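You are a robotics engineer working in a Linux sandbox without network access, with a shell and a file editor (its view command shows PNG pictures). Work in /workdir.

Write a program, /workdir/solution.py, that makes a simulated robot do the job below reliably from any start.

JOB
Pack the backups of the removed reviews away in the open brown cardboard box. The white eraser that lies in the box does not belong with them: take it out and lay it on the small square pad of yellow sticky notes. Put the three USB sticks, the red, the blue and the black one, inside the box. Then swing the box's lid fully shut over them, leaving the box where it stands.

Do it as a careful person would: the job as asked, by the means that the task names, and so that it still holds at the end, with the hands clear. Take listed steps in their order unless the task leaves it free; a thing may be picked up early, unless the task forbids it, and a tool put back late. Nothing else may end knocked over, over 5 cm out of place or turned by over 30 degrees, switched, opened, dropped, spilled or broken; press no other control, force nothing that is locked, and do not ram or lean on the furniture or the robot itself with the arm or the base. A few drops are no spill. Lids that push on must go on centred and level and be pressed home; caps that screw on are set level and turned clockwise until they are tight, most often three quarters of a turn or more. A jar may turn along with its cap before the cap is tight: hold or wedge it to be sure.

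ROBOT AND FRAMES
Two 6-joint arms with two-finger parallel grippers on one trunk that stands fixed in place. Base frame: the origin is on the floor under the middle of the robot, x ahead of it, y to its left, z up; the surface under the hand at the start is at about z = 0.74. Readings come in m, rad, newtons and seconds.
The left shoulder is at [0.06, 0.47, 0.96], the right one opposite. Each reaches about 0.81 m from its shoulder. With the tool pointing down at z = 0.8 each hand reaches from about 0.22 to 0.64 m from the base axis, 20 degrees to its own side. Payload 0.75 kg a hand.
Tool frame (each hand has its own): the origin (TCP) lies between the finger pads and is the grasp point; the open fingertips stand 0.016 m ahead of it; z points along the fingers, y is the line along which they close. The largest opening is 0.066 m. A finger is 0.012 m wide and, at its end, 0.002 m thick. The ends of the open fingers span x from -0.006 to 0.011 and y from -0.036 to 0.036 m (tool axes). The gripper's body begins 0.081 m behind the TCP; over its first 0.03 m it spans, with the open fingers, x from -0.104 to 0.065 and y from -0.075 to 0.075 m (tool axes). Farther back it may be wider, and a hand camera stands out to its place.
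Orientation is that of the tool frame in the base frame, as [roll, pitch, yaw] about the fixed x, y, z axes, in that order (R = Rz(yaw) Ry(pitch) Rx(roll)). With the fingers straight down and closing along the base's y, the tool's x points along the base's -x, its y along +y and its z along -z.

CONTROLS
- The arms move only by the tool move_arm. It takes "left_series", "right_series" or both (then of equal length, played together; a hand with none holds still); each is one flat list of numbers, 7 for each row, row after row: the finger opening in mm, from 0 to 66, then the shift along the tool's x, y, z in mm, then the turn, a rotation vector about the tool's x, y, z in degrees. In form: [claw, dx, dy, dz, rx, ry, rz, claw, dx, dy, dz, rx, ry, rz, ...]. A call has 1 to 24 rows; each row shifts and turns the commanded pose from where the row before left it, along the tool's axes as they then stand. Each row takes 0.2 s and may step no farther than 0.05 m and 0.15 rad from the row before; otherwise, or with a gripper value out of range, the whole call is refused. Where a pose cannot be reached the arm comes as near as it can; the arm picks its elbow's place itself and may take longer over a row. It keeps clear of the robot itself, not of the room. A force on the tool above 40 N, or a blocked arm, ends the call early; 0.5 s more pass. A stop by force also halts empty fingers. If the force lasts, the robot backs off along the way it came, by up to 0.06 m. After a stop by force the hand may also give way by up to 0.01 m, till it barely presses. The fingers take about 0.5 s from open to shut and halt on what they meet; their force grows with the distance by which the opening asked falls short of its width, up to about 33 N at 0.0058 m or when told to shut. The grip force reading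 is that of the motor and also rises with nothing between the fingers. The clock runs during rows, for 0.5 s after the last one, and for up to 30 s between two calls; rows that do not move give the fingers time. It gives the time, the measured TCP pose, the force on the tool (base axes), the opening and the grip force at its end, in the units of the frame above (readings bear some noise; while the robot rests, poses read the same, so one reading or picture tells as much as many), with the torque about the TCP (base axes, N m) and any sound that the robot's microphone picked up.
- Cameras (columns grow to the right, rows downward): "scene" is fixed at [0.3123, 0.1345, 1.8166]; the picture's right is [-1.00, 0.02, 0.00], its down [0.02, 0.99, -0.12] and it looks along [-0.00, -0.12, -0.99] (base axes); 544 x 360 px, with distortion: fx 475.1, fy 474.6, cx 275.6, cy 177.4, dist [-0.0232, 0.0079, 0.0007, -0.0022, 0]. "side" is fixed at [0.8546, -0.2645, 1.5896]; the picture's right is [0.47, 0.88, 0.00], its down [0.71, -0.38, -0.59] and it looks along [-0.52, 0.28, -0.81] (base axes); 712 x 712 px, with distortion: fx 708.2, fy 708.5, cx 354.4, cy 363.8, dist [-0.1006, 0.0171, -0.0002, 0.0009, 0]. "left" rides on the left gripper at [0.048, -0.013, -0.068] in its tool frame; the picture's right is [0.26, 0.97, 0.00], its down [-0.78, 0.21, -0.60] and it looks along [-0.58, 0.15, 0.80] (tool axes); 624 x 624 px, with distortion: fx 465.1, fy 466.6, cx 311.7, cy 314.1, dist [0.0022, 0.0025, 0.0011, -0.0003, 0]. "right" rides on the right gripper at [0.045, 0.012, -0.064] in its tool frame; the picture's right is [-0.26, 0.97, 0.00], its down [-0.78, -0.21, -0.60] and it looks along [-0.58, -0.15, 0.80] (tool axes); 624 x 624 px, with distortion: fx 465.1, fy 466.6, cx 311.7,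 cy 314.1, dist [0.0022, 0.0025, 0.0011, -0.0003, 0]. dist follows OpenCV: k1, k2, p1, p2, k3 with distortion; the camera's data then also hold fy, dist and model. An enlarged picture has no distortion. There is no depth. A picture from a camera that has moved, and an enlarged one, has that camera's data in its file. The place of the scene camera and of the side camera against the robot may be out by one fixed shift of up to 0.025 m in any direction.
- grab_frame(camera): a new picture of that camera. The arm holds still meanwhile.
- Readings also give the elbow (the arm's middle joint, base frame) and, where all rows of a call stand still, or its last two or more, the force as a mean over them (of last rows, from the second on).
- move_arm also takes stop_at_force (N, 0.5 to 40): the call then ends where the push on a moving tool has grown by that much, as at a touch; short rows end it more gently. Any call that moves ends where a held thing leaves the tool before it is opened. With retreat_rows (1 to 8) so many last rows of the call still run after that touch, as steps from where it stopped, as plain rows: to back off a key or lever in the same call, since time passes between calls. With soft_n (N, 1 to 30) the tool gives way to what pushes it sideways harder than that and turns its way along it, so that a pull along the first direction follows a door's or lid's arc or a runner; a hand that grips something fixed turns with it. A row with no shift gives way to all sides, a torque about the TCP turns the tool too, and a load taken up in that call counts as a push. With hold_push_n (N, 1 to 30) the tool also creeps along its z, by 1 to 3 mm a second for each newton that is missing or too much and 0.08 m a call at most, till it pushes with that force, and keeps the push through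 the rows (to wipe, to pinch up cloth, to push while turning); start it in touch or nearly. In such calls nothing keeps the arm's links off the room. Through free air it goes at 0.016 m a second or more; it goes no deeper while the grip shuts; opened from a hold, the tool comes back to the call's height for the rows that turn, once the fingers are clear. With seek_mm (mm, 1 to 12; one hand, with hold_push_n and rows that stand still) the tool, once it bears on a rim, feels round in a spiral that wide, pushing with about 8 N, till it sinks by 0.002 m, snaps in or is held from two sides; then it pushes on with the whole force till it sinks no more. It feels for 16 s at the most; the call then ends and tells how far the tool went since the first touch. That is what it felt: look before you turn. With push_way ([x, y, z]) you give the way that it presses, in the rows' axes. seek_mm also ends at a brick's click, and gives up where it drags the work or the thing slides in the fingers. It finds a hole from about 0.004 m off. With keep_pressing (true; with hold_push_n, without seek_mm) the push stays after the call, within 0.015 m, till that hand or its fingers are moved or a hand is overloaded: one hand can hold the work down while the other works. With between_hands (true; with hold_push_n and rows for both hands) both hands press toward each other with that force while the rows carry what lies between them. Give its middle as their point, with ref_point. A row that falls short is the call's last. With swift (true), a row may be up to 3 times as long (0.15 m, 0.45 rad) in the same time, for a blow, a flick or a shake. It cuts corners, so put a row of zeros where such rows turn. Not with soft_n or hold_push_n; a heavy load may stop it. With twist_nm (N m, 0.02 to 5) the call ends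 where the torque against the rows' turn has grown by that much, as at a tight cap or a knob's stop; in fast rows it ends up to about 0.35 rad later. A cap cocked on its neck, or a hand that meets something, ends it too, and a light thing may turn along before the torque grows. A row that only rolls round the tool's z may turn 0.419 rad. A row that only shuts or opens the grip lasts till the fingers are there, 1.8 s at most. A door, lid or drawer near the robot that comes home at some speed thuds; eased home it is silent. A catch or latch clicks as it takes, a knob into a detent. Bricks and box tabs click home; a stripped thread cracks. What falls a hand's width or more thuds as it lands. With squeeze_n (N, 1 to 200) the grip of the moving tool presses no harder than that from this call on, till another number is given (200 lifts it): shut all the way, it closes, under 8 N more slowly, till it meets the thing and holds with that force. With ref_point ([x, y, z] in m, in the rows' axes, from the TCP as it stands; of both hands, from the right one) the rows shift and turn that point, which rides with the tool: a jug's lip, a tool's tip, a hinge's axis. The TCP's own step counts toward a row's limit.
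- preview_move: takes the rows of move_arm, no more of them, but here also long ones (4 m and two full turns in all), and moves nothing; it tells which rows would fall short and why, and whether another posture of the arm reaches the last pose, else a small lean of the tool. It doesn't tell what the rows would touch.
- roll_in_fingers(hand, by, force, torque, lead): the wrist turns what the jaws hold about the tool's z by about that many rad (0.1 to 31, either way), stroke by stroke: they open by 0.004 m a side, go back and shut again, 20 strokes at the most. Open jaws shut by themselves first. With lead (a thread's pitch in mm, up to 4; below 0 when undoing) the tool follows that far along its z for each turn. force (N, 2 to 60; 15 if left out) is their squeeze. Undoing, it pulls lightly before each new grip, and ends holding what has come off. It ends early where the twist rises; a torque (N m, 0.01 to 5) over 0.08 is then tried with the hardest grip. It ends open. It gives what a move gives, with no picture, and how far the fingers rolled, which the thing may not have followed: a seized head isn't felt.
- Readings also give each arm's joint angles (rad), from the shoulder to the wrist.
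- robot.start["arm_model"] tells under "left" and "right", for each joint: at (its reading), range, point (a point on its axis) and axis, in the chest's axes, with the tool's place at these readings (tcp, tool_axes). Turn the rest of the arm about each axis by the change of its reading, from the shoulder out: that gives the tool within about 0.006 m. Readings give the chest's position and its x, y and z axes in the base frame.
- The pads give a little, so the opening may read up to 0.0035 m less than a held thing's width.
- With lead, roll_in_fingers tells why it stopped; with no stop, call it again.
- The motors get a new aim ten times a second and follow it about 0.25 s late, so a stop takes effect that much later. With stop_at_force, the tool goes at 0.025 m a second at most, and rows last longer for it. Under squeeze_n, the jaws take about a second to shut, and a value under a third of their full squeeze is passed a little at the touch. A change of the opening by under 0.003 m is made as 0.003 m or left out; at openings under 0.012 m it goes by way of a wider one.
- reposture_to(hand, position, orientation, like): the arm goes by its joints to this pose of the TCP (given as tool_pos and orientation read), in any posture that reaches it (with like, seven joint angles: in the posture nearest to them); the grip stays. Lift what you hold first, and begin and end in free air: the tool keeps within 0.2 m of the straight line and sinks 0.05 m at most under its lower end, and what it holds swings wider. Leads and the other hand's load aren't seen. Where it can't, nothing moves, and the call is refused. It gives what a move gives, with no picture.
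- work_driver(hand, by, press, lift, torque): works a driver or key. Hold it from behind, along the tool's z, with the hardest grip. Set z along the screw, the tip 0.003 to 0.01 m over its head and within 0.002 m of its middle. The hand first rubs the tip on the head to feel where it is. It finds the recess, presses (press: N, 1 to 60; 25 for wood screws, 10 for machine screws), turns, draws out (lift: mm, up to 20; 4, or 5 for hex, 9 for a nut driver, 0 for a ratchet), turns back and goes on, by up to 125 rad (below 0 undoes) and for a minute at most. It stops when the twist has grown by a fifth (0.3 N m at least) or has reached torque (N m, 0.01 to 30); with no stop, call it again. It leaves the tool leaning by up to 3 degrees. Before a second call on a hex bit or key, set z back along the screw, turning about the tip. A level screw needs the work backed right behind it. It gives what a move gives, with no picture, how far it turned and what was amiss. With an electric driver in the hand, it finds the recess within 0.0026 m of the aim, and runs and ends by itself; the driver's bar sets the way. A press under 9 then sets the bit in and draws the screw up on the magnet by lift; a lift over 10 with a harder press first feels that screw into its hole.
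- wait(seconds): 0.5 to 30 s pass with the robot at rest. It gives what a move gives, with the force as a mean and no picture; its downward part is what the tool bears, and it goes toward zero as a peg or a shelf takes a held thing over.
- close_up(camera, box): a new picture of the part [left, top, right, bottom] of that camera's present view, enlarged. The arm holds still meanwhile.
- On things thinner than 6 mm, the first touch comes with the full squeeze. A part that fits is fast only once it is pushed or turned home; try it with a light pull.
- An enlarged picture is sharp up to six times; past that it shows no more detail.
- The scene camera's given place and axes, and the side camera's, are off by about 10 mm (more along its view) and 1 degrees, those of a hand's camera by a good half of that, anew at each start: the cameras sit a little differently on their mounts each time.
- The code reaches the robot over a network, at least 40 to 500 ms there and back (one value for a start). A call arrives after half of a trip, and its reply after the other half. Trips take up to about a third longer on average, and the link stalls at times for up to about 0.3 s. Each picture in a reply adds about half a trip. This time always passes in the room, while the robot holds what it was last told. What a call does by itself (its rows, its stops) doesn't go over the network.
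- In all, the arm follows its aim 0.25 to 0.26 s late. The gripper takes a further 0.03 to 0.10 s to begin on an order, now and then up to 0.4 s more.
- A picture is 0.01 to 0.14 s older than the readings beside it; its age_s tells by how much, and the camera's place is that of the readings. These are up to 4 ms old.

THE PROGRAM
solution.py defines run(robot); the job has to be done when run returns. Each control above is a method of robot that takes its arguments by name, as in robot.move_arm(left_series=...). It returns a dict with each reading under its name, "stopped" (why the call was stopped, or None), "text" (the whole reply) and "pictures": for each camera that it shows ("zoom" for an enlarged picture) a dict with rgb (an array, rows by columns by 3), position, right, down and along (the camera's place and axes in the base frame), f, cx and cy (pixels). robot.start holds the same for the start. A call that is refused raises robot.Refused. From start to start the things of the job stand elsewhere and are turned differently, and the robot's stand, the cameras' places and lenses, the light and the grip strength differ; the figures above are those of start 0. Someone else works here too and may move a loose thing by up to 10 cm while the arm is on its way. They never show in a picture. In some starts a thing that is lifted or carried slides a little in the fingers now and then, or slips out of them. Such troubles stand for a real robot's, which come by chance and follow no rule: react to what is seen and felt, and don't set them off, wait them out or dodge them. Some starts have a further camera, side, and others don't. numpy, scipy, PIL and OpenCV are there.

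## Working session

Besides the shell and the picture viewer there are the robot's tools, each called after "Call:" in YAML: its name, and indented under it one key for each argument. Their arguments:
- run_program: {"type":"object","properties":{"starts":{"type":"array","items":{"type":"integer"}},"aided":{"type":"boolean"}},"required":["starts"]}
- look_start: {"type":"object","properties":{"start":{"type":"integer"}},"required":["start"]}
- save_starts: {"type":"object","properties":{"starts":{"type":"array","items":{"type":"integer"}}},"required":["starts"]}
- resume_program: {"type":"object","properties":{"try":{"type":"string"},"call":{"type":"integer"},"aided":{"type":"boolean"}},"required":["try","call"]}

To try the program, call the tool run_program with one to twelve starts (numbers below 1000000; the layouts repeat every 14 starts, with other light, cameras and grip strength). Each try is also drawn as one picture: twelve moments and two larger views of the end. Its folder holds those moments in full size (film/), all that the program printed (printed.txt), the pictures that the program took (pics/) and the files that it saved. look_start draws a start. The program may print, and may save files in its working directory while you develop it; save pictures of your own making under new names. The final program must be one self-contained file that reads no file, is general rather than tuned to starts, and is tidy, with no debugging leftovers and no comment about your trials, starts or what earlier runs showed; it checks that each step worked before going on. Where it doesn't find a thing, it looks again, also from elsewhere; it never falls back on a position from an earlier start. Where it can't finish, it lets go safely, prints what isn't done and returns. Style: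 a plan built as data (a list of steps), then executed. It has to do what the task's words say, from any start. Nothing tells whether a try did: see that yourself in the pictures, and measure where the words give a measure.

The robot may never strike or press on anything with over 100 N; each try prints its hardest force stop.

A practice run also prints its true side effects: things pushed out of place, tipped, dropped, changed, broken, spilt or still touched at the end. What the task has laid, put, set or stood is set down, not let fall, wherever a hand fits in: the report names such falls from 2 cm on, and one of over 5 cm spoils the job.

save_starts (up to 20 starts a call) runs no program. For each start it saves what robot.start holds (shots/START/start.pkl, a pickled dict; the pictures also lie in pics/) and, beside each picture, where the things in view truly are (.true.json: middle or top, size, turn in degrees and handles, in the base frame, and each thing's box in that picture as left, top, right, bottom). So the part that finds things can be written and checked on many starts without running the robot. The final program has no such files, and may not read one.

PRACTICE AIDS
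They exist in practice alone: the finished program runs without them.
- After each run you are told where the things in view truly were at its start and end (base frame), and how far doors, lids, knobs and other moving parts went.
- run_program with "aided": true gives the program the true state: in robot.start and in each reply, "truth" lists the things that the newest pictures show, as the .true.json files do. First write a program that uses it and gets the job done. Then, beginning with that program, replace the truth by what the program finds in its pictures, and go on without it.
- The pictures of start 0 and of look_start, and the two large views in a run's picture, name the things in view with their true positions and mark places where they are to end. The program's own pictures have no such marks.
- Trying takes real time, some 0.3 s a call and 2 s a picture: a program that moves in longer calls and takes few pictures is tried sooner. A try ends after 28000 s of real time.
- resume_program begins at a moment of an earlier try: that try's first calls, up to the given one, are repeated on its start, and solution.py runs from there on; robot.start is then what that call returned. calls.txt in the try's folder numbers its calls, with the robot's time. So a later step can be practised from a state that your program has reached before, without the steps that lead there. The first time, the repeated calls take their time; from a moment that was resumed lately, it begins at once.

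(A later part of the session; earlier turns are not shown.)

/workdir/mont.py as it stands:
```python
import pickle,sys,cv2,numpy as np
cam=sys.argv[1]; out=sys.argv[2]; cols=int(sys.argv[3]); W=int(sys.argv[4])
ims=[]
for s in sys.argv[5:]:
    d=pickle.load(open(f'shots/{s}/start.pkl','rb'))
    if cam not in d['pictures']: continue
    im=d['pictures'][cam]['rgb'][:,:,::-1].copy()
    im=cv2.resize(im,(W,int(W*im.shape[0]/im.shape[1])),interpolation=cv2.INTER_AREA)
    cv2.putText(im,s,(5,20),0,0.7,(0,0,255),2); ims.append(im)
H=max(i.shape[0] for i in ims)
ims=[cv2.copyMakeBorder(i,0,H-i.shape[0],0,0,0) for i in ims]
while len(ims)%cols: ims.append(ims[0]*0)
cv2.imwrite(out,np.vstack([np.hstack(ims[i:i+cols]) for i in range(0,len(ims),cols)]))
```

View /workdir/v/a.png

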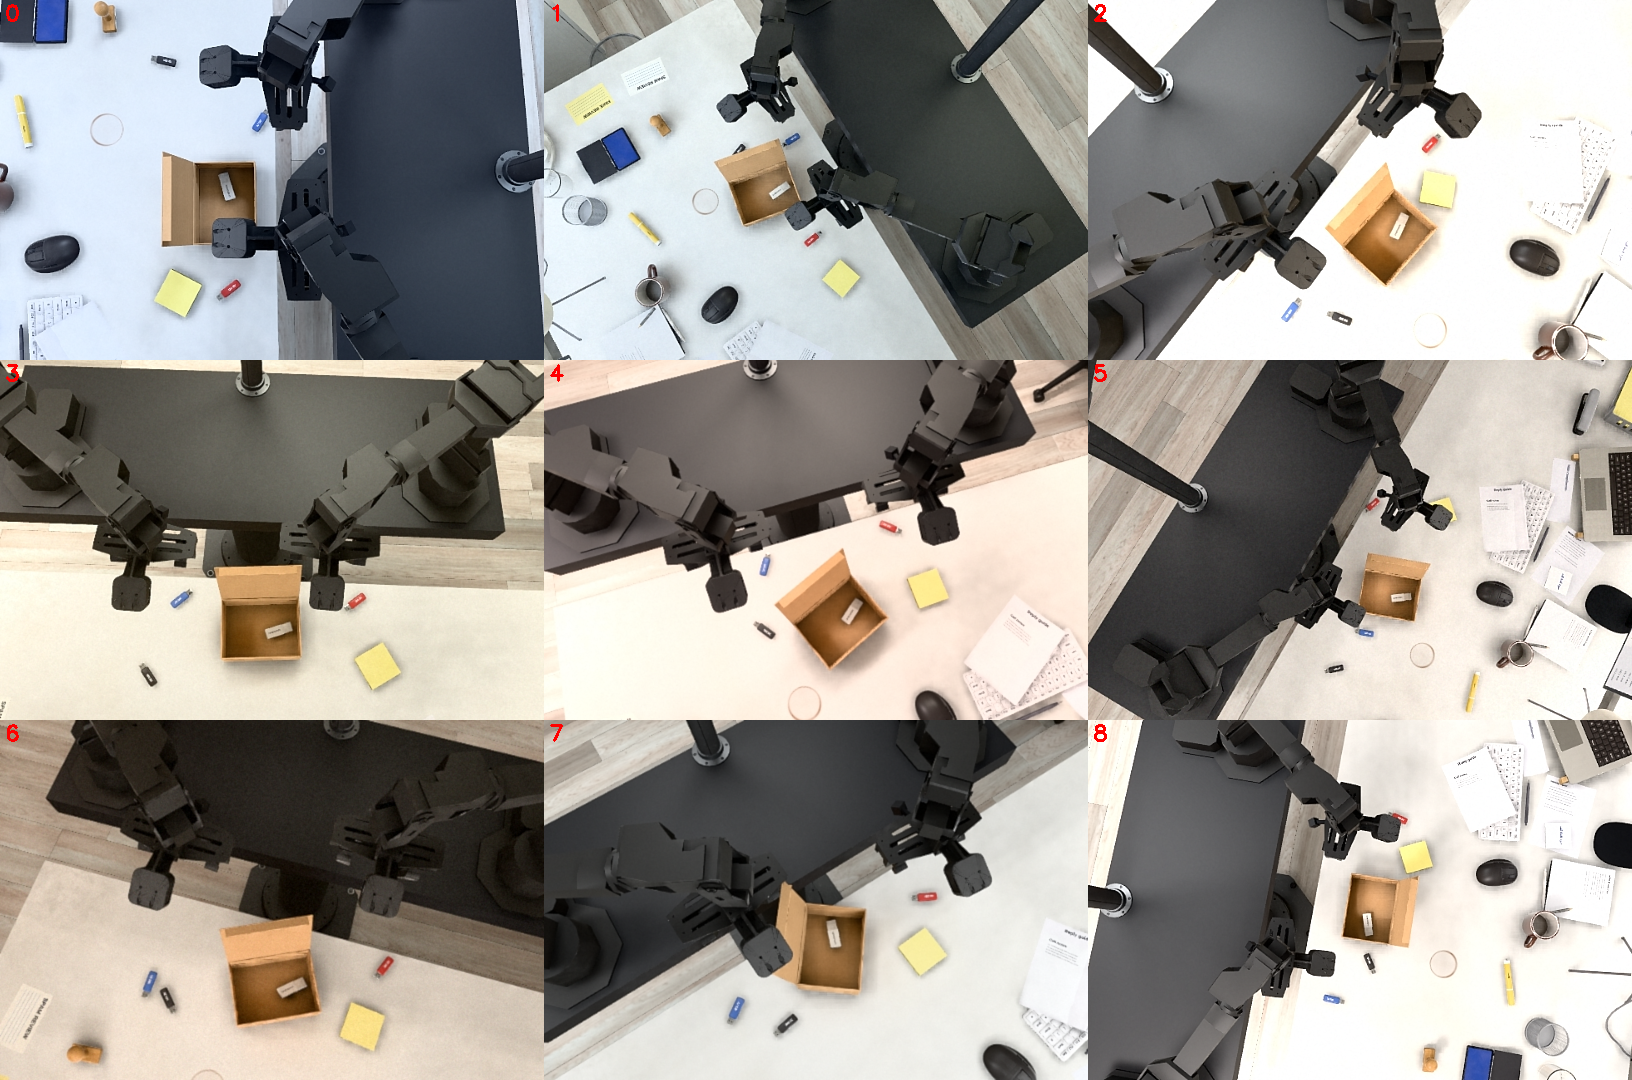

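View /workdir/v/b.png

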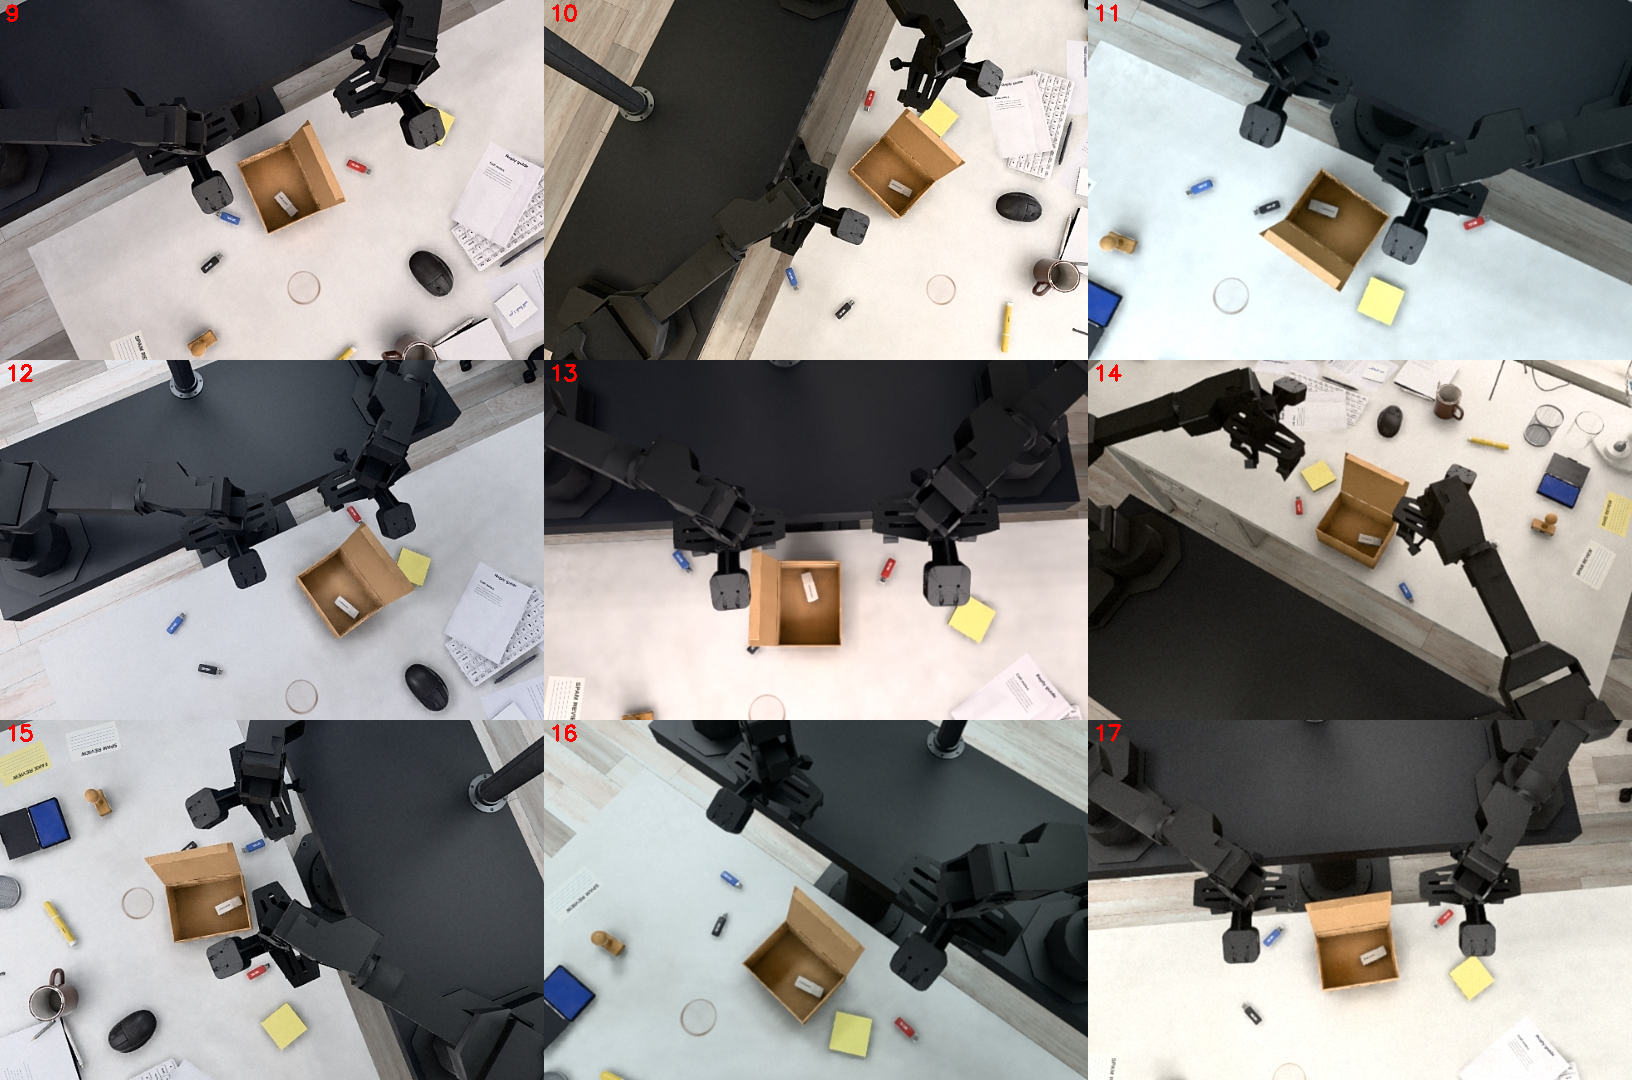

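```bash
cd /workdir; python3 mont.py side v/a.png 3 600 1 2 3 4 5 7;python3 mont.py left v/b.png 3 600 1 2 4 7 9 12
```

```text
(no output)
```

View /workdir/v/a.png

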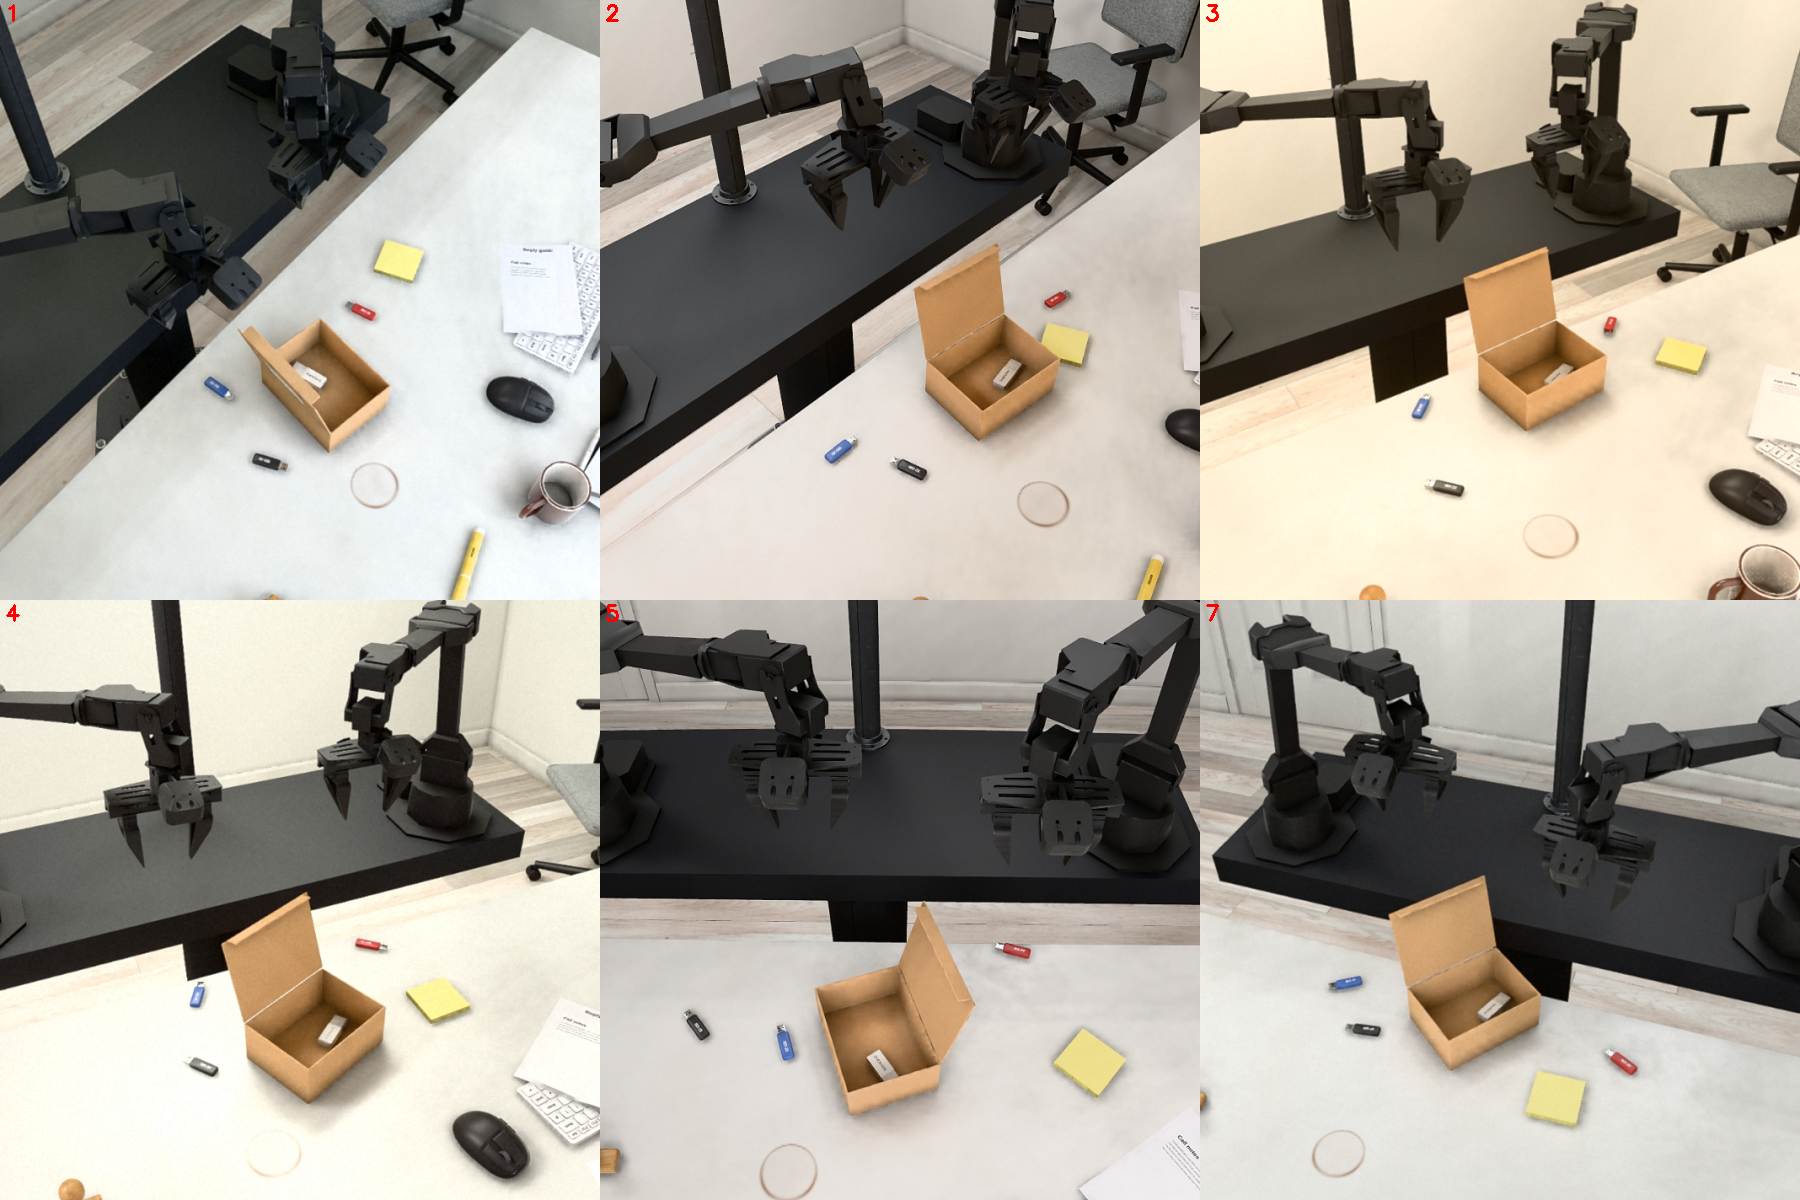

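View /workdir/v/b.png

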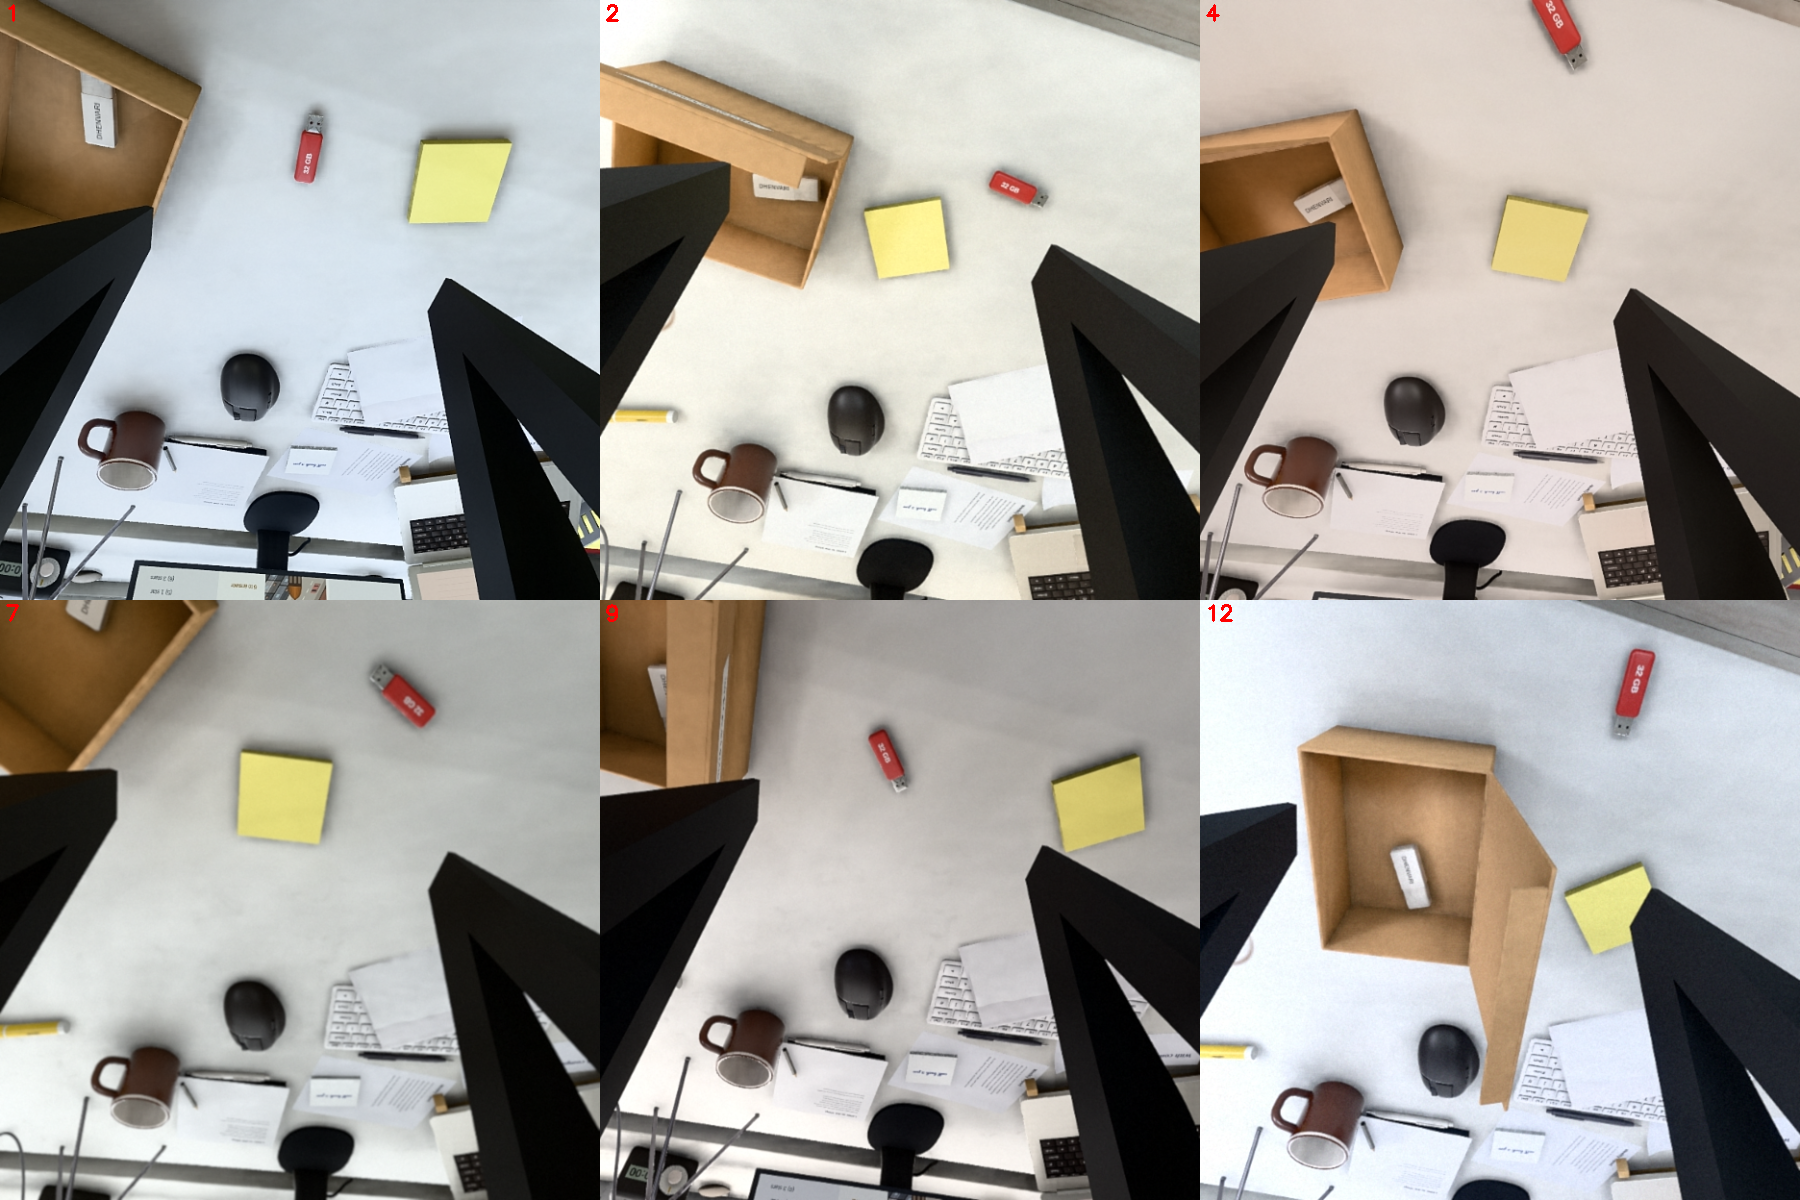

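```bash
cd /workdir; cat > solution.py <<'E'
import numpy as np, pickle, time
from scipy.spatial.transform import Rotation as Ro
def show(tag,r,h='left'):
    print(tag, r.get('clock'), r.get(h+'_tool_pos'), r.get(h+'_orientation'), r.get(h+'_ft_force'), r.get(h+'_gripper_width'), r['stopped'], list(r.get('pictures',{})))
def run(robot):
    print([a for a in dir(robot) if not a.startswith('_')])
    r=robot.move_arm(left_series=[66,0,0,0,0,0,0]); print(r['text']); print(r.keys()); show('zero',r)
    for i in range(2):
        r=robot.move_arm(left_series=[66,0,0,0,0,0,0]); show('zero',r)
    r=robot.move_arm(left_series=[66,0,40,0,0,0,0]*4); show('y+160',r)
    r=robot.wait(seconds=1); show('wait',r)
    for i in range(3):
        r=robot.move_arm(left_series=[66,0,0,0,0,0,0]); show('zero',r)
    r=robot.move_arm(left_series=[66,0,0,40,0,0,0]*5); show('z+200',r)
    for i in range(4):
        r=robot.move_arm(left_series=[66,0,0,2,0,0,0]); show('z+2',r)
    for i in range(4):
        r=robot.move_arm(left_series=[66,0,0,-2,0,0,0]); show('z-2',r)
    for i in range(4):
        r=robot.move_arm(left_series=[66,2,0,0,0,0,0]); show('x+2',r)
    for i in range(4):
        r=robot.move_arm(left_series=[66,0,2,0,0,0,0]); show('y+2',r)
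    p=robot.preview_move(left_series=[66,-500,0,0,0,0,0]); print(p)
    r=robot.grab_frame(camera='left'); print(r.keys(), r['text'])
    r=robot.close_up(camera='side',box=[300,100,600,400]); print(r.keys(), r['text'], {k:(v if k!='rgb' else v.shape) for k,v in r['pictures']['zoom'].items()})
    r=robot.close_up(camera='scene',box=[150,140,270,260]); print(r.keys(), r['text'], {k:(v if k!='rgb' else v.shape) for k,v in r['pictures']['zoom'].items()})
    r=robot.move_arm(left_series=[0,0,0,0,0,0,0]); show('shut',r); print(r['text'])
    r=robot.move_arm(left_series=[0,0,0,20,0,0,0]*10, stop_at_force=5); show('touch',r); print(r['text'])
    for i in range(2):
        r=robot.move_arm(left_series=[0,0,0,0,0,0,0]); show('zero',r)
    r=robot.move_arm(left_series=[0,0,0,-20,0,0,0]*3); show('up60',r); print(r.get('truth'))
E
```

```text
(no output)
```

Call:
run_program:
  starts: [0]
  aided: true

```text
start 0: the program ran to its end; ended at 33 s after 34 calls; force stops 0; side effects: none; picture: runs/002_start0/film.png
truly, at the start (base frame, m): eraser middle [0.399, 0.014, 0.75], turned -74.0 degrees; sticky notes middle [0.505, 0.243, 0.745], turned 152.0 degrees; usb stick middle [0.397, 0.24, 0.744], turned 37.0 degrees; cardboard box middle [0.399, 0.054, 0.777], turned -90.0 degrees; usb stick middle [0.321, -0.138, 0.744], turned -122.0 degrees; usb stick middle [0.544, -0.28, 0.744], turned -14.0 degrees; box lid middle [0.482, 0.054, 0.888], turned to 105.0 degrees (shut 0.0, open 110.0)
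truly, at the end (base frame, m): eraser middle [0.399, 0.014, 0.75], turned -74.0 degrees; sticky notes middle [0.505, 0.243, 0.745], turned 152.0 degrees; usb stick middle [0.397, 0.24, 0.744], turned 37.0 degrees; cardboard box middle [0.399, 0.054, 0.777], turned -90.0 degrees; usb stick middle [0.321, -0.138, 0.744], turned -122.0 degrees; usb stick middle [0.544, -0.28, 0.744], turned -14.0 degrees; box lid middle [0.482, 0.054, 0.888], turned to 105.0 degrees (shut 0.0, open 110.0)
truly, parts that move: box lid turns from 0 (shut) to 110 (open) degrees: 105 at the start, 105 to 105 on the way, 105 at the end
85, 0.9043] [3.136, -0.009, -3.141] [-4.0, 1.7, -5.3] 0.0 stopped in row 1 (left hand): the force on the tool changed by as much as was asked; the commanded pose now lies on the row's line, as far along as the tool got []
clock: 29.4
left_tool_pos: [0.2505, 0.2985, 0.9043]
left_orientation: [3.136, -0.009, -3.141]
left_ft_force: [-4.0, 1.7, -5.3]
left_ft_torque: [-0.21, -0.32, -0.04]
left_gripper_width: 0.0
left_finger_force: 23.8
left_joint angles: [0.731, -0.178, 0.0, 2.318, 0.003, 1.011, 0.728]
left_elbow: [0.064, 0.466, 1.2661]
right_tool_pos: [0.2758, -0.0886, 1.1028]
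right_orientation: [-3.131, -0.005, 3.142]
right_ft_force: [0.1, -0.9, -0.7]
right_ft_torque: [0.06, -0.07, -0.04]
right_gripper_width: 0.066
right_finger_force: 0.0
right_joint angles: [1.056, 0.319, 0.0, 0.995, 0.0, 1.84, 1.054]
right_elbow: [0.134, -0.339, 1.226]
left joints allow a turn about the tool's z of: [3.665, -2.269]
chest position: [-0.0001, 0.0002, 0.9598]
chest axes: [[1.0, 0.0, 0.0], [0.0, 1.0, 0.0], [0.0, 0.0, 1.0]]
stopped in row 1 (left hand): the force on the tool changed by as much as was asked; the commanded pose now lies on the row's line, as far along as the tool got
zero 30.3 [0.2506, 0.2984, 0.9044] [3.136, -0.009, -3.141] [1.2, -0.6, -3.1] 0.0 None []
zero 31.2 [0.2506, 0.2984, 0.9045] [3.138, -0.009, -3.141] [2.0, -0.7, -4.2] 0.0 None []
up60 32.5 [0.2495, 0.2998, 0.9586] [3.126, -0.021, 3.141] [0.3, -1.1, -9.7] 0.0 None []
[{'name': 'eraser', 'centre': [0.399, 0.014, 0.75], 'size': [0.062, 0.022, 0.012], 'yaw': -74.0, 'tilt': 0, 'foot_top_z': [0.744, 0.756]}, {'name': 'sticky notes', 'centre': [0.505, 0.243, 0.745], 'size': [0.076, 0.076, 0.01], 'yaw': 152.0, 'tilt': 0, 'foot_top_z': [0.74, 0.75]}, {'name': 'usb stick', 'centre': [0.397, 0.24, 0.744], 'size': [0.058, 0.018, 0.009], 'yaw': 37.0, 'tilt': 0, 'foot_top_z': [0.74, 0.749]}, {'name': 'cardboard box', 'centre': [0.399, 0.054, 0.777], 'size': [0.172, 0.13, 0.074], 'yaw': -90.0, 'tilt': 0, 'foot_top_z': [0.74, 0.814]}, {'name': 'usb stick', 'centre': [0.321, -0.138, 0.744], 'size': [0.058, 0.018, 0.009], 'yaw': -122.0, 'tilt': 0, 'foot_top_z': [0.74, 0.749]}, {'name': 'usb stick', 'centre': [0.544, -0.28, 0.744], 'size': [0.058, 0.018, 0.009], 'yaw': -14.0, 'tilt': 0, 'foot_top_z': [0.74, 0.749]}, {'name': 'box lid', 'centre': [0.482, 0.054, 0.888], 'handles': [[0.489, 0.054, 0.947]],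 'moves': 'turns', 'axis': [-0.01, 1.0, 0.0], 'pivot': [0.464, 0.054, 0.816], 'now': 105.0, 'shut_open': [0.0, 110.0]}]
```

```bash
cd /workdir; ls runs/002_start0 runs/002_start0/pics runs/002_start0/film; grep -v -E '^(right_|chest|left_(ft|gr|fin|el|joint|tool|ori))' runs/002_start0/printed.txt | cut -c1-700 | head -90; head -5 runs/002_start0/calls.txt | cut -c1-200
```

```text
runs/002_start0:
calls.txt
film
film.png
pics
printed.txt
solution.py

runs/002_start0/film:
00_0s.png
01_6s.png
02_6s.png
03_11s.png
04_11s.png
05_17s.png
06_17s.png
07_23s.png
08_23s.png
09_28s.png
10_28s.png
11_33s.png

runs/002_start0/pics:
000_left.json
000_left.png
000_right.json
000_right.png
000_scene.json
000_scene.png
000_side.json
000_side.png
031_left.json
031_left.png
032_zoom.json
032_zoom.png
033_zoom.json
033_zoom.png
['Refused', 'start']
clock: 0.9
left_mean force: [1.01, -1.66, 1.24]
left joints allow a turn about the tool's z of: [4.014, -1.92]
dict_keys(['stopped', 'text', 'clock', 'left_tool_pos', 'left_orientation', 'left_ft_force', 'left_mean force', 'left_ft_torque', 'left_gripper_width', 'left_finger_force', 'left_joint angles', 'left_elbow', 'right_tool_pos', 'right_orientation', 'right_ft_force', 'right_mean force', 'right_ft_torque', 'right_gripper_width', 'right_finger_force', 'right_joint angles', 'right_elbow', "left joints allow a turn about the tool's z of", 'chest position', 'chest axes', 'truth', 'pictures'])
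zero 0.9 [0.2599, 0.1288, 1.1103] [3.131, -0.005, 3.141] [0.7, -1.7, 1.0] 0.066 None []
zero 1.8 [0.2599, 0.1288, 1.1103] [3.131, -0.005, 3.141] [0.7, -1.8, 1.1] 0.066 None []
zero 2.7 [0.2599, 0.1289, 1.1102] [3.131, -0.005, 3.141] [1.4, -0.5, 1.1] 0.066 None []
y+160 4.2 [0.2617, 0.2865, 1.1086] [3.128, -0.016, 3.14] [8.7, -9.6, 8.9] 0.066 None []
wait 6.0 [0.2612, 0.2879, 1.108] [3.128, -0.016, -3.141] [8.9, -9.2, 6.6] 0.066 None []
zero 6.9 [0.2612, 0.288, 1.108] [3.128, -0.016, -3.141] [7.7, -8.6, 6.7] 0.066 None []
zero 7.8 [0.2611, 0.2881, 1.1079] [3.128, -0.016, -3.141] [8.6, -7.6, 6.1] 0.066 None []
zero 8.8 [0.2611, 0.2882, 1.1079] [3.128, -0.016, -3.141] [7.3, -6.8, 5.4] 0.066 None []
z+200 10.5 [0.2601, 0.2888, 0.9184] [-3.136, 0.003, 3.141] [0.3, -1.4, 6.5] 0.066 None []
z+2 11.4 [0.2603, 0.2888, 0.9146] [-3.138, 0.003, 3.14] [0.3, -1.4, 7.4] 0.066 None []
z+2 12.4 [0.2607, 0.2889, 0.9129] [-3.136, 0.003, 3.14] [1.0, -0.7, 6.8] 0.066 None []
z+2 13.3 [0.2602, 0.289, 0.9112] [-3.136, 0.003, 3.14] [0.0, -1.8, 8.3] 0.066 None []
z+2 14.2 [0.2609, 0.2891, 0.9088] [-3.136, 0.003, 3.14] [0.3, -1.5, 7.3] 0.066 None []
z-2 15.2 [0.2605, 0.2894, 0.9086] [-3.138, 0.002, 3.14] [-0.1, -0.4, 0.9] 0.066 None []
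z-2 16.1 [0.2598, 0.2902, 0.9087] [-3.142, -0.004, 3.14] [-1.2, 1.7, -2.0] 0.066 None []
z-2 17.0 [0.2585, 0.2914, 0.9086] [3.136, -0.009, 3.14] [-3.5, 3.1, -5.7] 0.066 None []
z-2 17.9 [0.2579, 0.2917, 0.909] [3.133, -0.012, 3.14] [-2.0, 3.4, -6.9] 0.066 None []
x+2 18.8 [0.2575, 0.2912, 0.9092] [3.133, -0.012, 3.14] [3.0, -1.8, -5.8] 0.066 None []
x+2 19.8 [0.2563, 0.2901, 0.9092] [3.133, -0.012, 3.14] [7.5, -5.6, -4.5] 0.066 None []
x+2 20.7 [0.2552, 0.289, 0.9095] [3.133, -0.012, 3.14] [10.9, -7.3, -3.2] 0.066 None []
x+2 21.6 [0.2529, 0.2889, 0.9099] [3.133, -0.012, 3.14] [10.2, -8.9, -3.0] 0.066 None []
y+2 22.5 [0.252, 0.2902, 0.9102] [3.133, -0.012, 3.14] [9.4, -9.6, -2.8] 0.066 None []
y+2 23.4 [0.2521, 0.2926, 0.9098] [3.133, -0.012, 3.14] [8.7, -9.2, -3.1] 0.066 None []
y+2 24.4 [0.2521, 0.2946, 0.9102] [3.133, -0.012, 3.14] [9.2, -9.6, -3.1] 0.066 None []
y+2 25.3 [0.2522, 0.2964, 0.9099] [3.133, -0.012, 3.14] [9.4, -9.3, -3.1] 0.066 None []
{'stopped': None, 'text': 'left hand would fall short: row 1 (row 1: the arm is stretched; short by 0.132 m and 0.0 rad; no clear posture reaches the last pose from here)', 'left hand would fall short': 'row 1 (row 1: the arm is stretched; short by 0.132 m and 0.0 rad; no clear posture reaches the last pose from here)', 'truth': [{'name': 'eraser', 'centre': [0.399, 0.014, 0.75], 'size': [0.062, 0.022, 0.012], 'yaw': -74.0, 'tilt': 0, 'foot_top_z': [0.744, 0.756]}, {'name': 'sticky notes', 'centre': [0.505, 0.243, 0.745], 'size': [0.076, 0.076, 0.01], 'yaw': 152.0, 'tilt': 0, 'foot_top_z': [0.74, 0.75]}, {'name': 'usb stick', 'centre': [0.397, 0.24, 0.744], 'size': [0.058, 0.018, 0.009], 'ya
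dict_keys(['stopped', 'text', 'taken', 'truth', 'pictures']) taken
dict_keys(['stopped', 'text', '2.32 times; it has an f, cx and cy of its own', 'truth', 'pictures']) 2.32 times; it has an f, cx and cy of its own {'position': array([ 0.8546, -0.2645,  1.5896]), 'right': array([0.4741, 0.8805, 0.    ]), 'down': array([ 0.7096, -0.3821, -0.592 ]), 'along': array([-0.5213,  0.2807, -0.8059]), 'f': 1641.8, 'cx': 128.1, 'cy': 627.1, 'age_s': 0.073, 'rgb': (712, 712, 3)}
dict_keys(['stopped', 'text', '2.98 times; it has an f, cx and cy of its own', 'truth', 'pictures']) 2.98 times; it has an f, cx and cy of its own {'position': array([0.3123, 0.1345, 1.8166]), 'right': array([-0.9999,  0.0157,  0.    ]), 'down': array([ 0.0155,  0.9926, -0.1204]), 'along': array([-0.0019, -0.1203, -0.9927]), 'f': 1416.3, 'cx': 467.3, 'cy': 111.7, 'age_s': 0.085, 'rgb': (358, 544, 3)}
shut 27.9 [0.2516, 0.2973, 0.9098] [3.131, -0.014, -3.141] [8.7, -8.5, -1.6] 0.0 None []
clock: 27.9
left_mean force: [8.84, -8.61, -1.73]
left joints allow a turn about the tool's z of: [3.665, -2.269]
touch 29.4 [0.2505, 0.2985, 0.9043] [3.136, -0.009, -3.141] [-4.0, 1.7, -5.3] 0.0 stopped in row 1 (left hand): the force on the tool changed by as much as was asked; the commanded pose now lies on the row's line, as far along as the tool got []
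clock: 29.4
left joints allow a turn about the tool's z of: [3.665, -2.269]
stopped in row 1 (left hand): the force on the tool changed by as much as was asked; the commanded pose now lies on the row's line, as far along as the tool got
zero 30.3 [0.2506, 0.2984, 0.9044] [3.136, -0.009, -3.141] [1.2, -0.6, -3.1] 0.0 None []
zero 31.2 [0.2506, 0.2984, 0.9045] [3.138, -0.009, -3.141] [2.0, -0.7, -4.2] 0.0 None []
up60 32.5 [0.2495, 0.2998, 0.9586] [3.126, -0.021, 3.141] [0.3, -1.1, -9.7] 0.0 None []
[{'name': 'eraser', 'centre': [0.399, 0.014, 0.75], 'size': [0.062, 0.022, 0.012], 'yaw': -74.0, 'tilt': 0, 'foot_top_z': [0.744, 0.756]}, {'name': 'sticky notes', 'centre': [0.505, 0.243, 0.745], 'size': [0.076, 0.076, 0.01], 'yaw': 152.0, 'tilt': 0, 'foot_top_z': [0.74, 0.75]}, {'name': 'usb stick', 'centre': [0.397, 0.24, 0.744], 'size': [0.058, 0.018, 0.009], 'yaw': 37.0, 'tilt': 0, 'foot_top_z': [0.74, 0.749]}, {'name': 'cardboard box', 'centre': [0.399, 0.054, 0.777], 'size': [0.172, 0.13, 0.074], 'yaw': -90.0, 'tilt': 0, 'foot_top_z': [0.74, 0.814]}, {'name': 'usb stick', 'centre': [0.321, -0.138, 0.744], 'size': [0.058, 0.018, 0.009], 'yaw': -122.0, 'tilt': 0, 'foot_top_z': [0.74, 0.
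1 0.9 s move_arm
2 1.8 s move_arm
3 2.7 s move_arm
4 4.2 s move_arm
5 6.0 s wait
```

```bash
cd /workdir; mkdir -p src; cat > src/base0.py <<'E'
import numpy as np, pickle, time, cv2
from scipy.spatial.transform import Rotation as Ro
def rv(v): return Ro.from_rotvec(v).as_matrix()
def logr(R): return Ro.from_matrix(R).as_rotvec()
def unit(v): v=np.asarray(v,float); return v/np.linalg.norm(v)
def down(yaw,lean=(0,0)):
    c,s=np.cos(yaw),np.sin(yaw)
    R=np.array([[-c,-s,0],[-s,c,0],[0,0,-1.]])
    return rv([-lean[1],lean[0],0])@R
class Arm:
    def __init__(s,robot,h):
        s.robot=robot;s.h=h;s.take(robot.start);s.cp=s.p.copy();s.cR=s.R.copy();s.grip=66
    def take(s,r):
        h=s.h;s.r=r;s.p=np.array(r[h+'_tool_pos']);s.R=Ro.from_euler('xyz',r[h+'_orientation']).as_matrix()
        s.q=np.array(r[h+'_joint angles']);s.F=np.array(r.get(h+'_mean force',r[h+'_ft_force']));s.w=r[h+'_gripper_width']
    def go(s,p=None,R=None,grip=None,step=0.04,still=0,**kw):
        p=s.cp if p is None else np.asarray(p,float);R=s.cR if R is None else R
        if grip is not None:s.grip=grip
        w=logr(s.cR.T@R);n=max(1,int(np.ceil(max(np.linalg.norm(p-s.cp)/step,np.linalg.norm(w)/0.14))))
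        rows=[];Rk=s.cR
        for i in range(n):
            rows.append([s.grip,*(Rk.T@(p-s.cp)/n*1000),*np.degrees(w/n)]);Rk=Rk@rv(w/n)
        rows+=[[s.grip,0,0,0,0,0,0]]*still
        for i in range(0,len(rows),24):
            r=s.robot.move_arm(**{s.h+'_series':[float(x) for row in rows[i:i+24] for x in row]},**kw);s.take(r)
            if r['stopped']:
                print('STOP',r['stopped']);s.cp=s.p.copy();s.cR=s.R.copy();return r
        s.cp=p.copy();s.cR=R.copy();return r
def proj(c,P):
    d=np.asarray(P)-c['position'];z=d@c['along']
    return np.stack([c['cx']+c['f']*(d@c['right'])/z,c['cy']+c['f']*(d@c['down'])/z],-1)
E
cat src/base0.py - > solution.py <<'E'
def run(robot):
    L=Arm(robot,'left');Rr=Arm(robot,'right');out=[]
    Rr.go([0.3,-0.4,1.1])
    cam=robot.start['pictures']['scene']
    def shot(tag):
        L.go(still=2)
        u=proj(cam,L.p-0.06*L.R[:,2])
        r=robot.close_up(camera='scene',box=[int(u[0]-110),int(u[1]-73),int(u[0]+110),int(u[1]+73)])
        out.append((tag,L.p,L.R,L.q,L.w,r['pictures']['zoom']))
    L.go([0.45,0.15,1.12])
    z=np.array([0,-1.,0]);x=np.array([0,0,-1.]);R0=np.stack([x,np.cross(z,x),z],1)
    L.go([0.52,0.0,1.1],R0);shot('a')
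    L.go(grip=0);shot('a0')
    L.go(R=R0@rv([0,0,np.pi/2]));shot('b0')
    L.go(R=R0@rv([0,0,np.pi*0.25]))
    L.go(R=R0@rv([0,0,-np.pi/2]),grip=66);shot('c')
    L.go(R=R0)
    L.go([0.52,0.07,1.3],rv([-1.5,0,0])@R0);shot('up')
    pickle.dump(out,open('geo.pkl','wb'))
E
```

```text
(no output)
```

Call:
run_program:
  starts: [3]
  aided: true

```text
start 3: the program crashed; ended at 9 s after 5 calls; force stops 0; side effects: none; picture: runs/003_start3/film.png
truly, at the start (base frame, m): eraser middle [0.41, 0.091, 0.75], turned 110.0 degrees; sticky notes middle [0.48, 0.316, 0.745], turned -149.0 degrees; usb stick middle [0.337, 0.268, 0.744], turned -52.0 degrees; cardboard box middle [0.413, 0.051, 0.777], turned 94.0 degrees; usb stick middle [0.343, -0.141, 0.744], turned 132.0 degrees; usb stick middle [0.518, -0.199, 0.744], turned -140.0 degrees; box lid middle [0.33, 0.045, 0.888], turned to 105.0 degrees (shut 0.0, open 110.0)
truly, at the end (base frame, m): eraser middle [0.41, 0.091, 0.75], turned 110.0 degrees; sticky notes middle [0.48, 0.316, 0.745], turned -149.0 degrees; usb stick middle [0.337, 0.268, 0.744], turned -52.0 degrees; cardboard box middle [0.413, 0.051, 0.777], turned 94.0 degrees; usb stick middle [0.343, -0.141, 0.744], turned 132.0 degrees; usb stick middle [0.518, -0.199, 0.744], turned -140.0 degrees; box lid middle [0.33, 0.045, 0.888], turned to 105.0 degrees (shut 0.0, open 110.0)
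truly, parts that move: box lid turns from 0 (shut) to 110 (open) degrees: 105 at the start, 105 to 105 on the way, 105 at the end
Traceback (most recent call last):
  File "solution.py", line 43, in run
    L.go([0.52,0.0,1.1],R0);shot('a')
                            ~~~~^^^^^
  File "solution.py", line 39, in shot
    r=robot.close_up(camera='scene',box=[int(u[0]-110),int(u[1]-73),int(u[0]+110),int(u[1]+73)])
Refused: 364 is not a number from 0 to 360
```

```bash
cd /workdir; sed -i 's/        u=proj(cam,L.p-0.06\*L.R\[:,2\])/        u=np.clip(proj(cam,L.p-0.06*L.R[:,2]),[111,74],[432,286])/; s/L.go(\[0.52,0.0,1.1\],R0)/L.go([0.47,0.0,1.1],R0)/; s/\[0.52,0.07,1.3\]/[0.45,0.07,1.3]/' solution.py
```

```text
(no output)
```

Call:
run_program:
  starts: [3]
  aided: true

```text
start 3: the program ran to its end; ended at 29 s after 19 calls; force stops 0; side effects: none; picture: runs/004_start3/film.png
truly, at the start (base frame, m): eraser middle [0.41, 0.091, 0.75], turned 110.0 degrees; sticky notes middle [0.48, 0.316, 0.745], turned -149.0 degrees; usb stick middle [0.337, 0.268, 0.744], turned -52.0 degrees; cardboard box middle [0.413, 0.051, 0.777], turned 94.0 degrees; usb stick middle [0.343, -0.141, 0.744], turned 132.0 degrees; usb stick middle [0.518, -0.199, 0.744], turned -140.0 degrees; box lid middle [0.33, 0.045, 0.888], turned to 105.0 degrees (shut 0.0, open 110.0)
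truly, at the end (base frame, m): eraser middle [0.41, 0.091, 0.75], turned 110.0 degrees; sticky notes middle [0.48, 0.316, 0.745], turned -149.0 degrees; usb stick middle [0.337, 0.268, 0.744], turned -52.0 degrees; cardboard box middle [0.413, 0.051, 0.777], turned 94.0 degrees; usb stick middle [0.343, -0.141, 0.744], turned 132.0 degrees; usb stick middle [0.518, -0.199, 0.744], turned -140.0 degrees; box lid middle [0.33, 0.045, 0.888], turned to 105.0 degrees (shut 0.0, open 110.0)
truly, parts that move: box lid turns from 0 (shut) to 110 (open) degrees: 105 at the start, 105 to 105 on the way, 105 at the end
```

```bash
cd /workdir; ls runs/004_start3; cat > geo.py <<'E'
import pickle,sys;sys.path.insert(0,'src')
from base0 import *
out=pickle.load(open('runs/004_start3/geo.pkl','rb'))
ims=[]
for tag,p,R,q,w,c in out:
    # rectify on the tool plane most facing the camera
    k=np.argmax(abs(R.T@c['along']));a,b={0:(1,2),1:(0,2),2:(1,0)}[k]
    S=3000
    U,V=np.meshgrid(np.arange(-390,390)/S,(np.arange(-600,120) if b==2 else np.arange(-400,320))/S)
    P=p+U[...,None]*R[:,a]+V[...,None]*R[:,b]+(-0.085*R[:,2] if k==2 else 0)
    m=proj(c,P).astype('f4');im=cv2.remap(c['rgb'][:,:,::-1],m[...,0],m[...,1],cv2.INTER_CUBIC)
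    im=(255*(im/255.)**0.55).astype('u1')
    for t in np.arange(-0.2,0.2,0.02):
        x=int((t-U[0,0])*S);y=int((t-V[0,0])*S)
        ov=im.copy();cv2.line(ov,(x,0),(x,2000),(0,0,255),1);cv2.line(ov,(0,y),(2000,y),(0,0,255),1);im=cv2.addWeighted(im,.6,ov,.4,0)
        cv2.putText(im,'%d'%round(t*1000),(x,12),0,.4,(255,0,0));cv2.putText(im,'%d'%round(t*1000),(0,y),0,.4,(255,0,0))
    cv2.putText(im,tag+' h=%s v=%s'%('xyz'[a],'xyz'[b]),(30,40),0,.8,(0,0,255),2);ims.append(im);print(tag,p,q,w)
cv2.imwrite('v/a.png',np.vstack([np.hstack(ims[:2]),np.hstack([ims[3],ims[4]])]))
E
python3 geo.py
```

```text
calls.txt
film
film.png
geo.pkl
pics
printed.txt
solution.py
a [0.4523 0.0024 1.0928] [ 0.599  0.489  0.     1.435  1.801  1.011 -1.993] 0.066
a0 [0.4523 0.0024 1.093 ] [ 0.599  0.49   0.     1.435  1.801  1.014 -1.993] 0.0
b0 [0.4525 0.0022 1.0927] [ 0.599  0.492  0.     1.431  1.799  1.016 -3.065] 0.0
c [0.4535 0.0025 1.0929] [0.597 0.496 0.    1.422 1.791 1.019 0.086] 0.0658
up [0.514  0.0561 1.2308] [ 0.714  0.56   0.     1.377  3.058  1.262 -2.162] 0.0658
```

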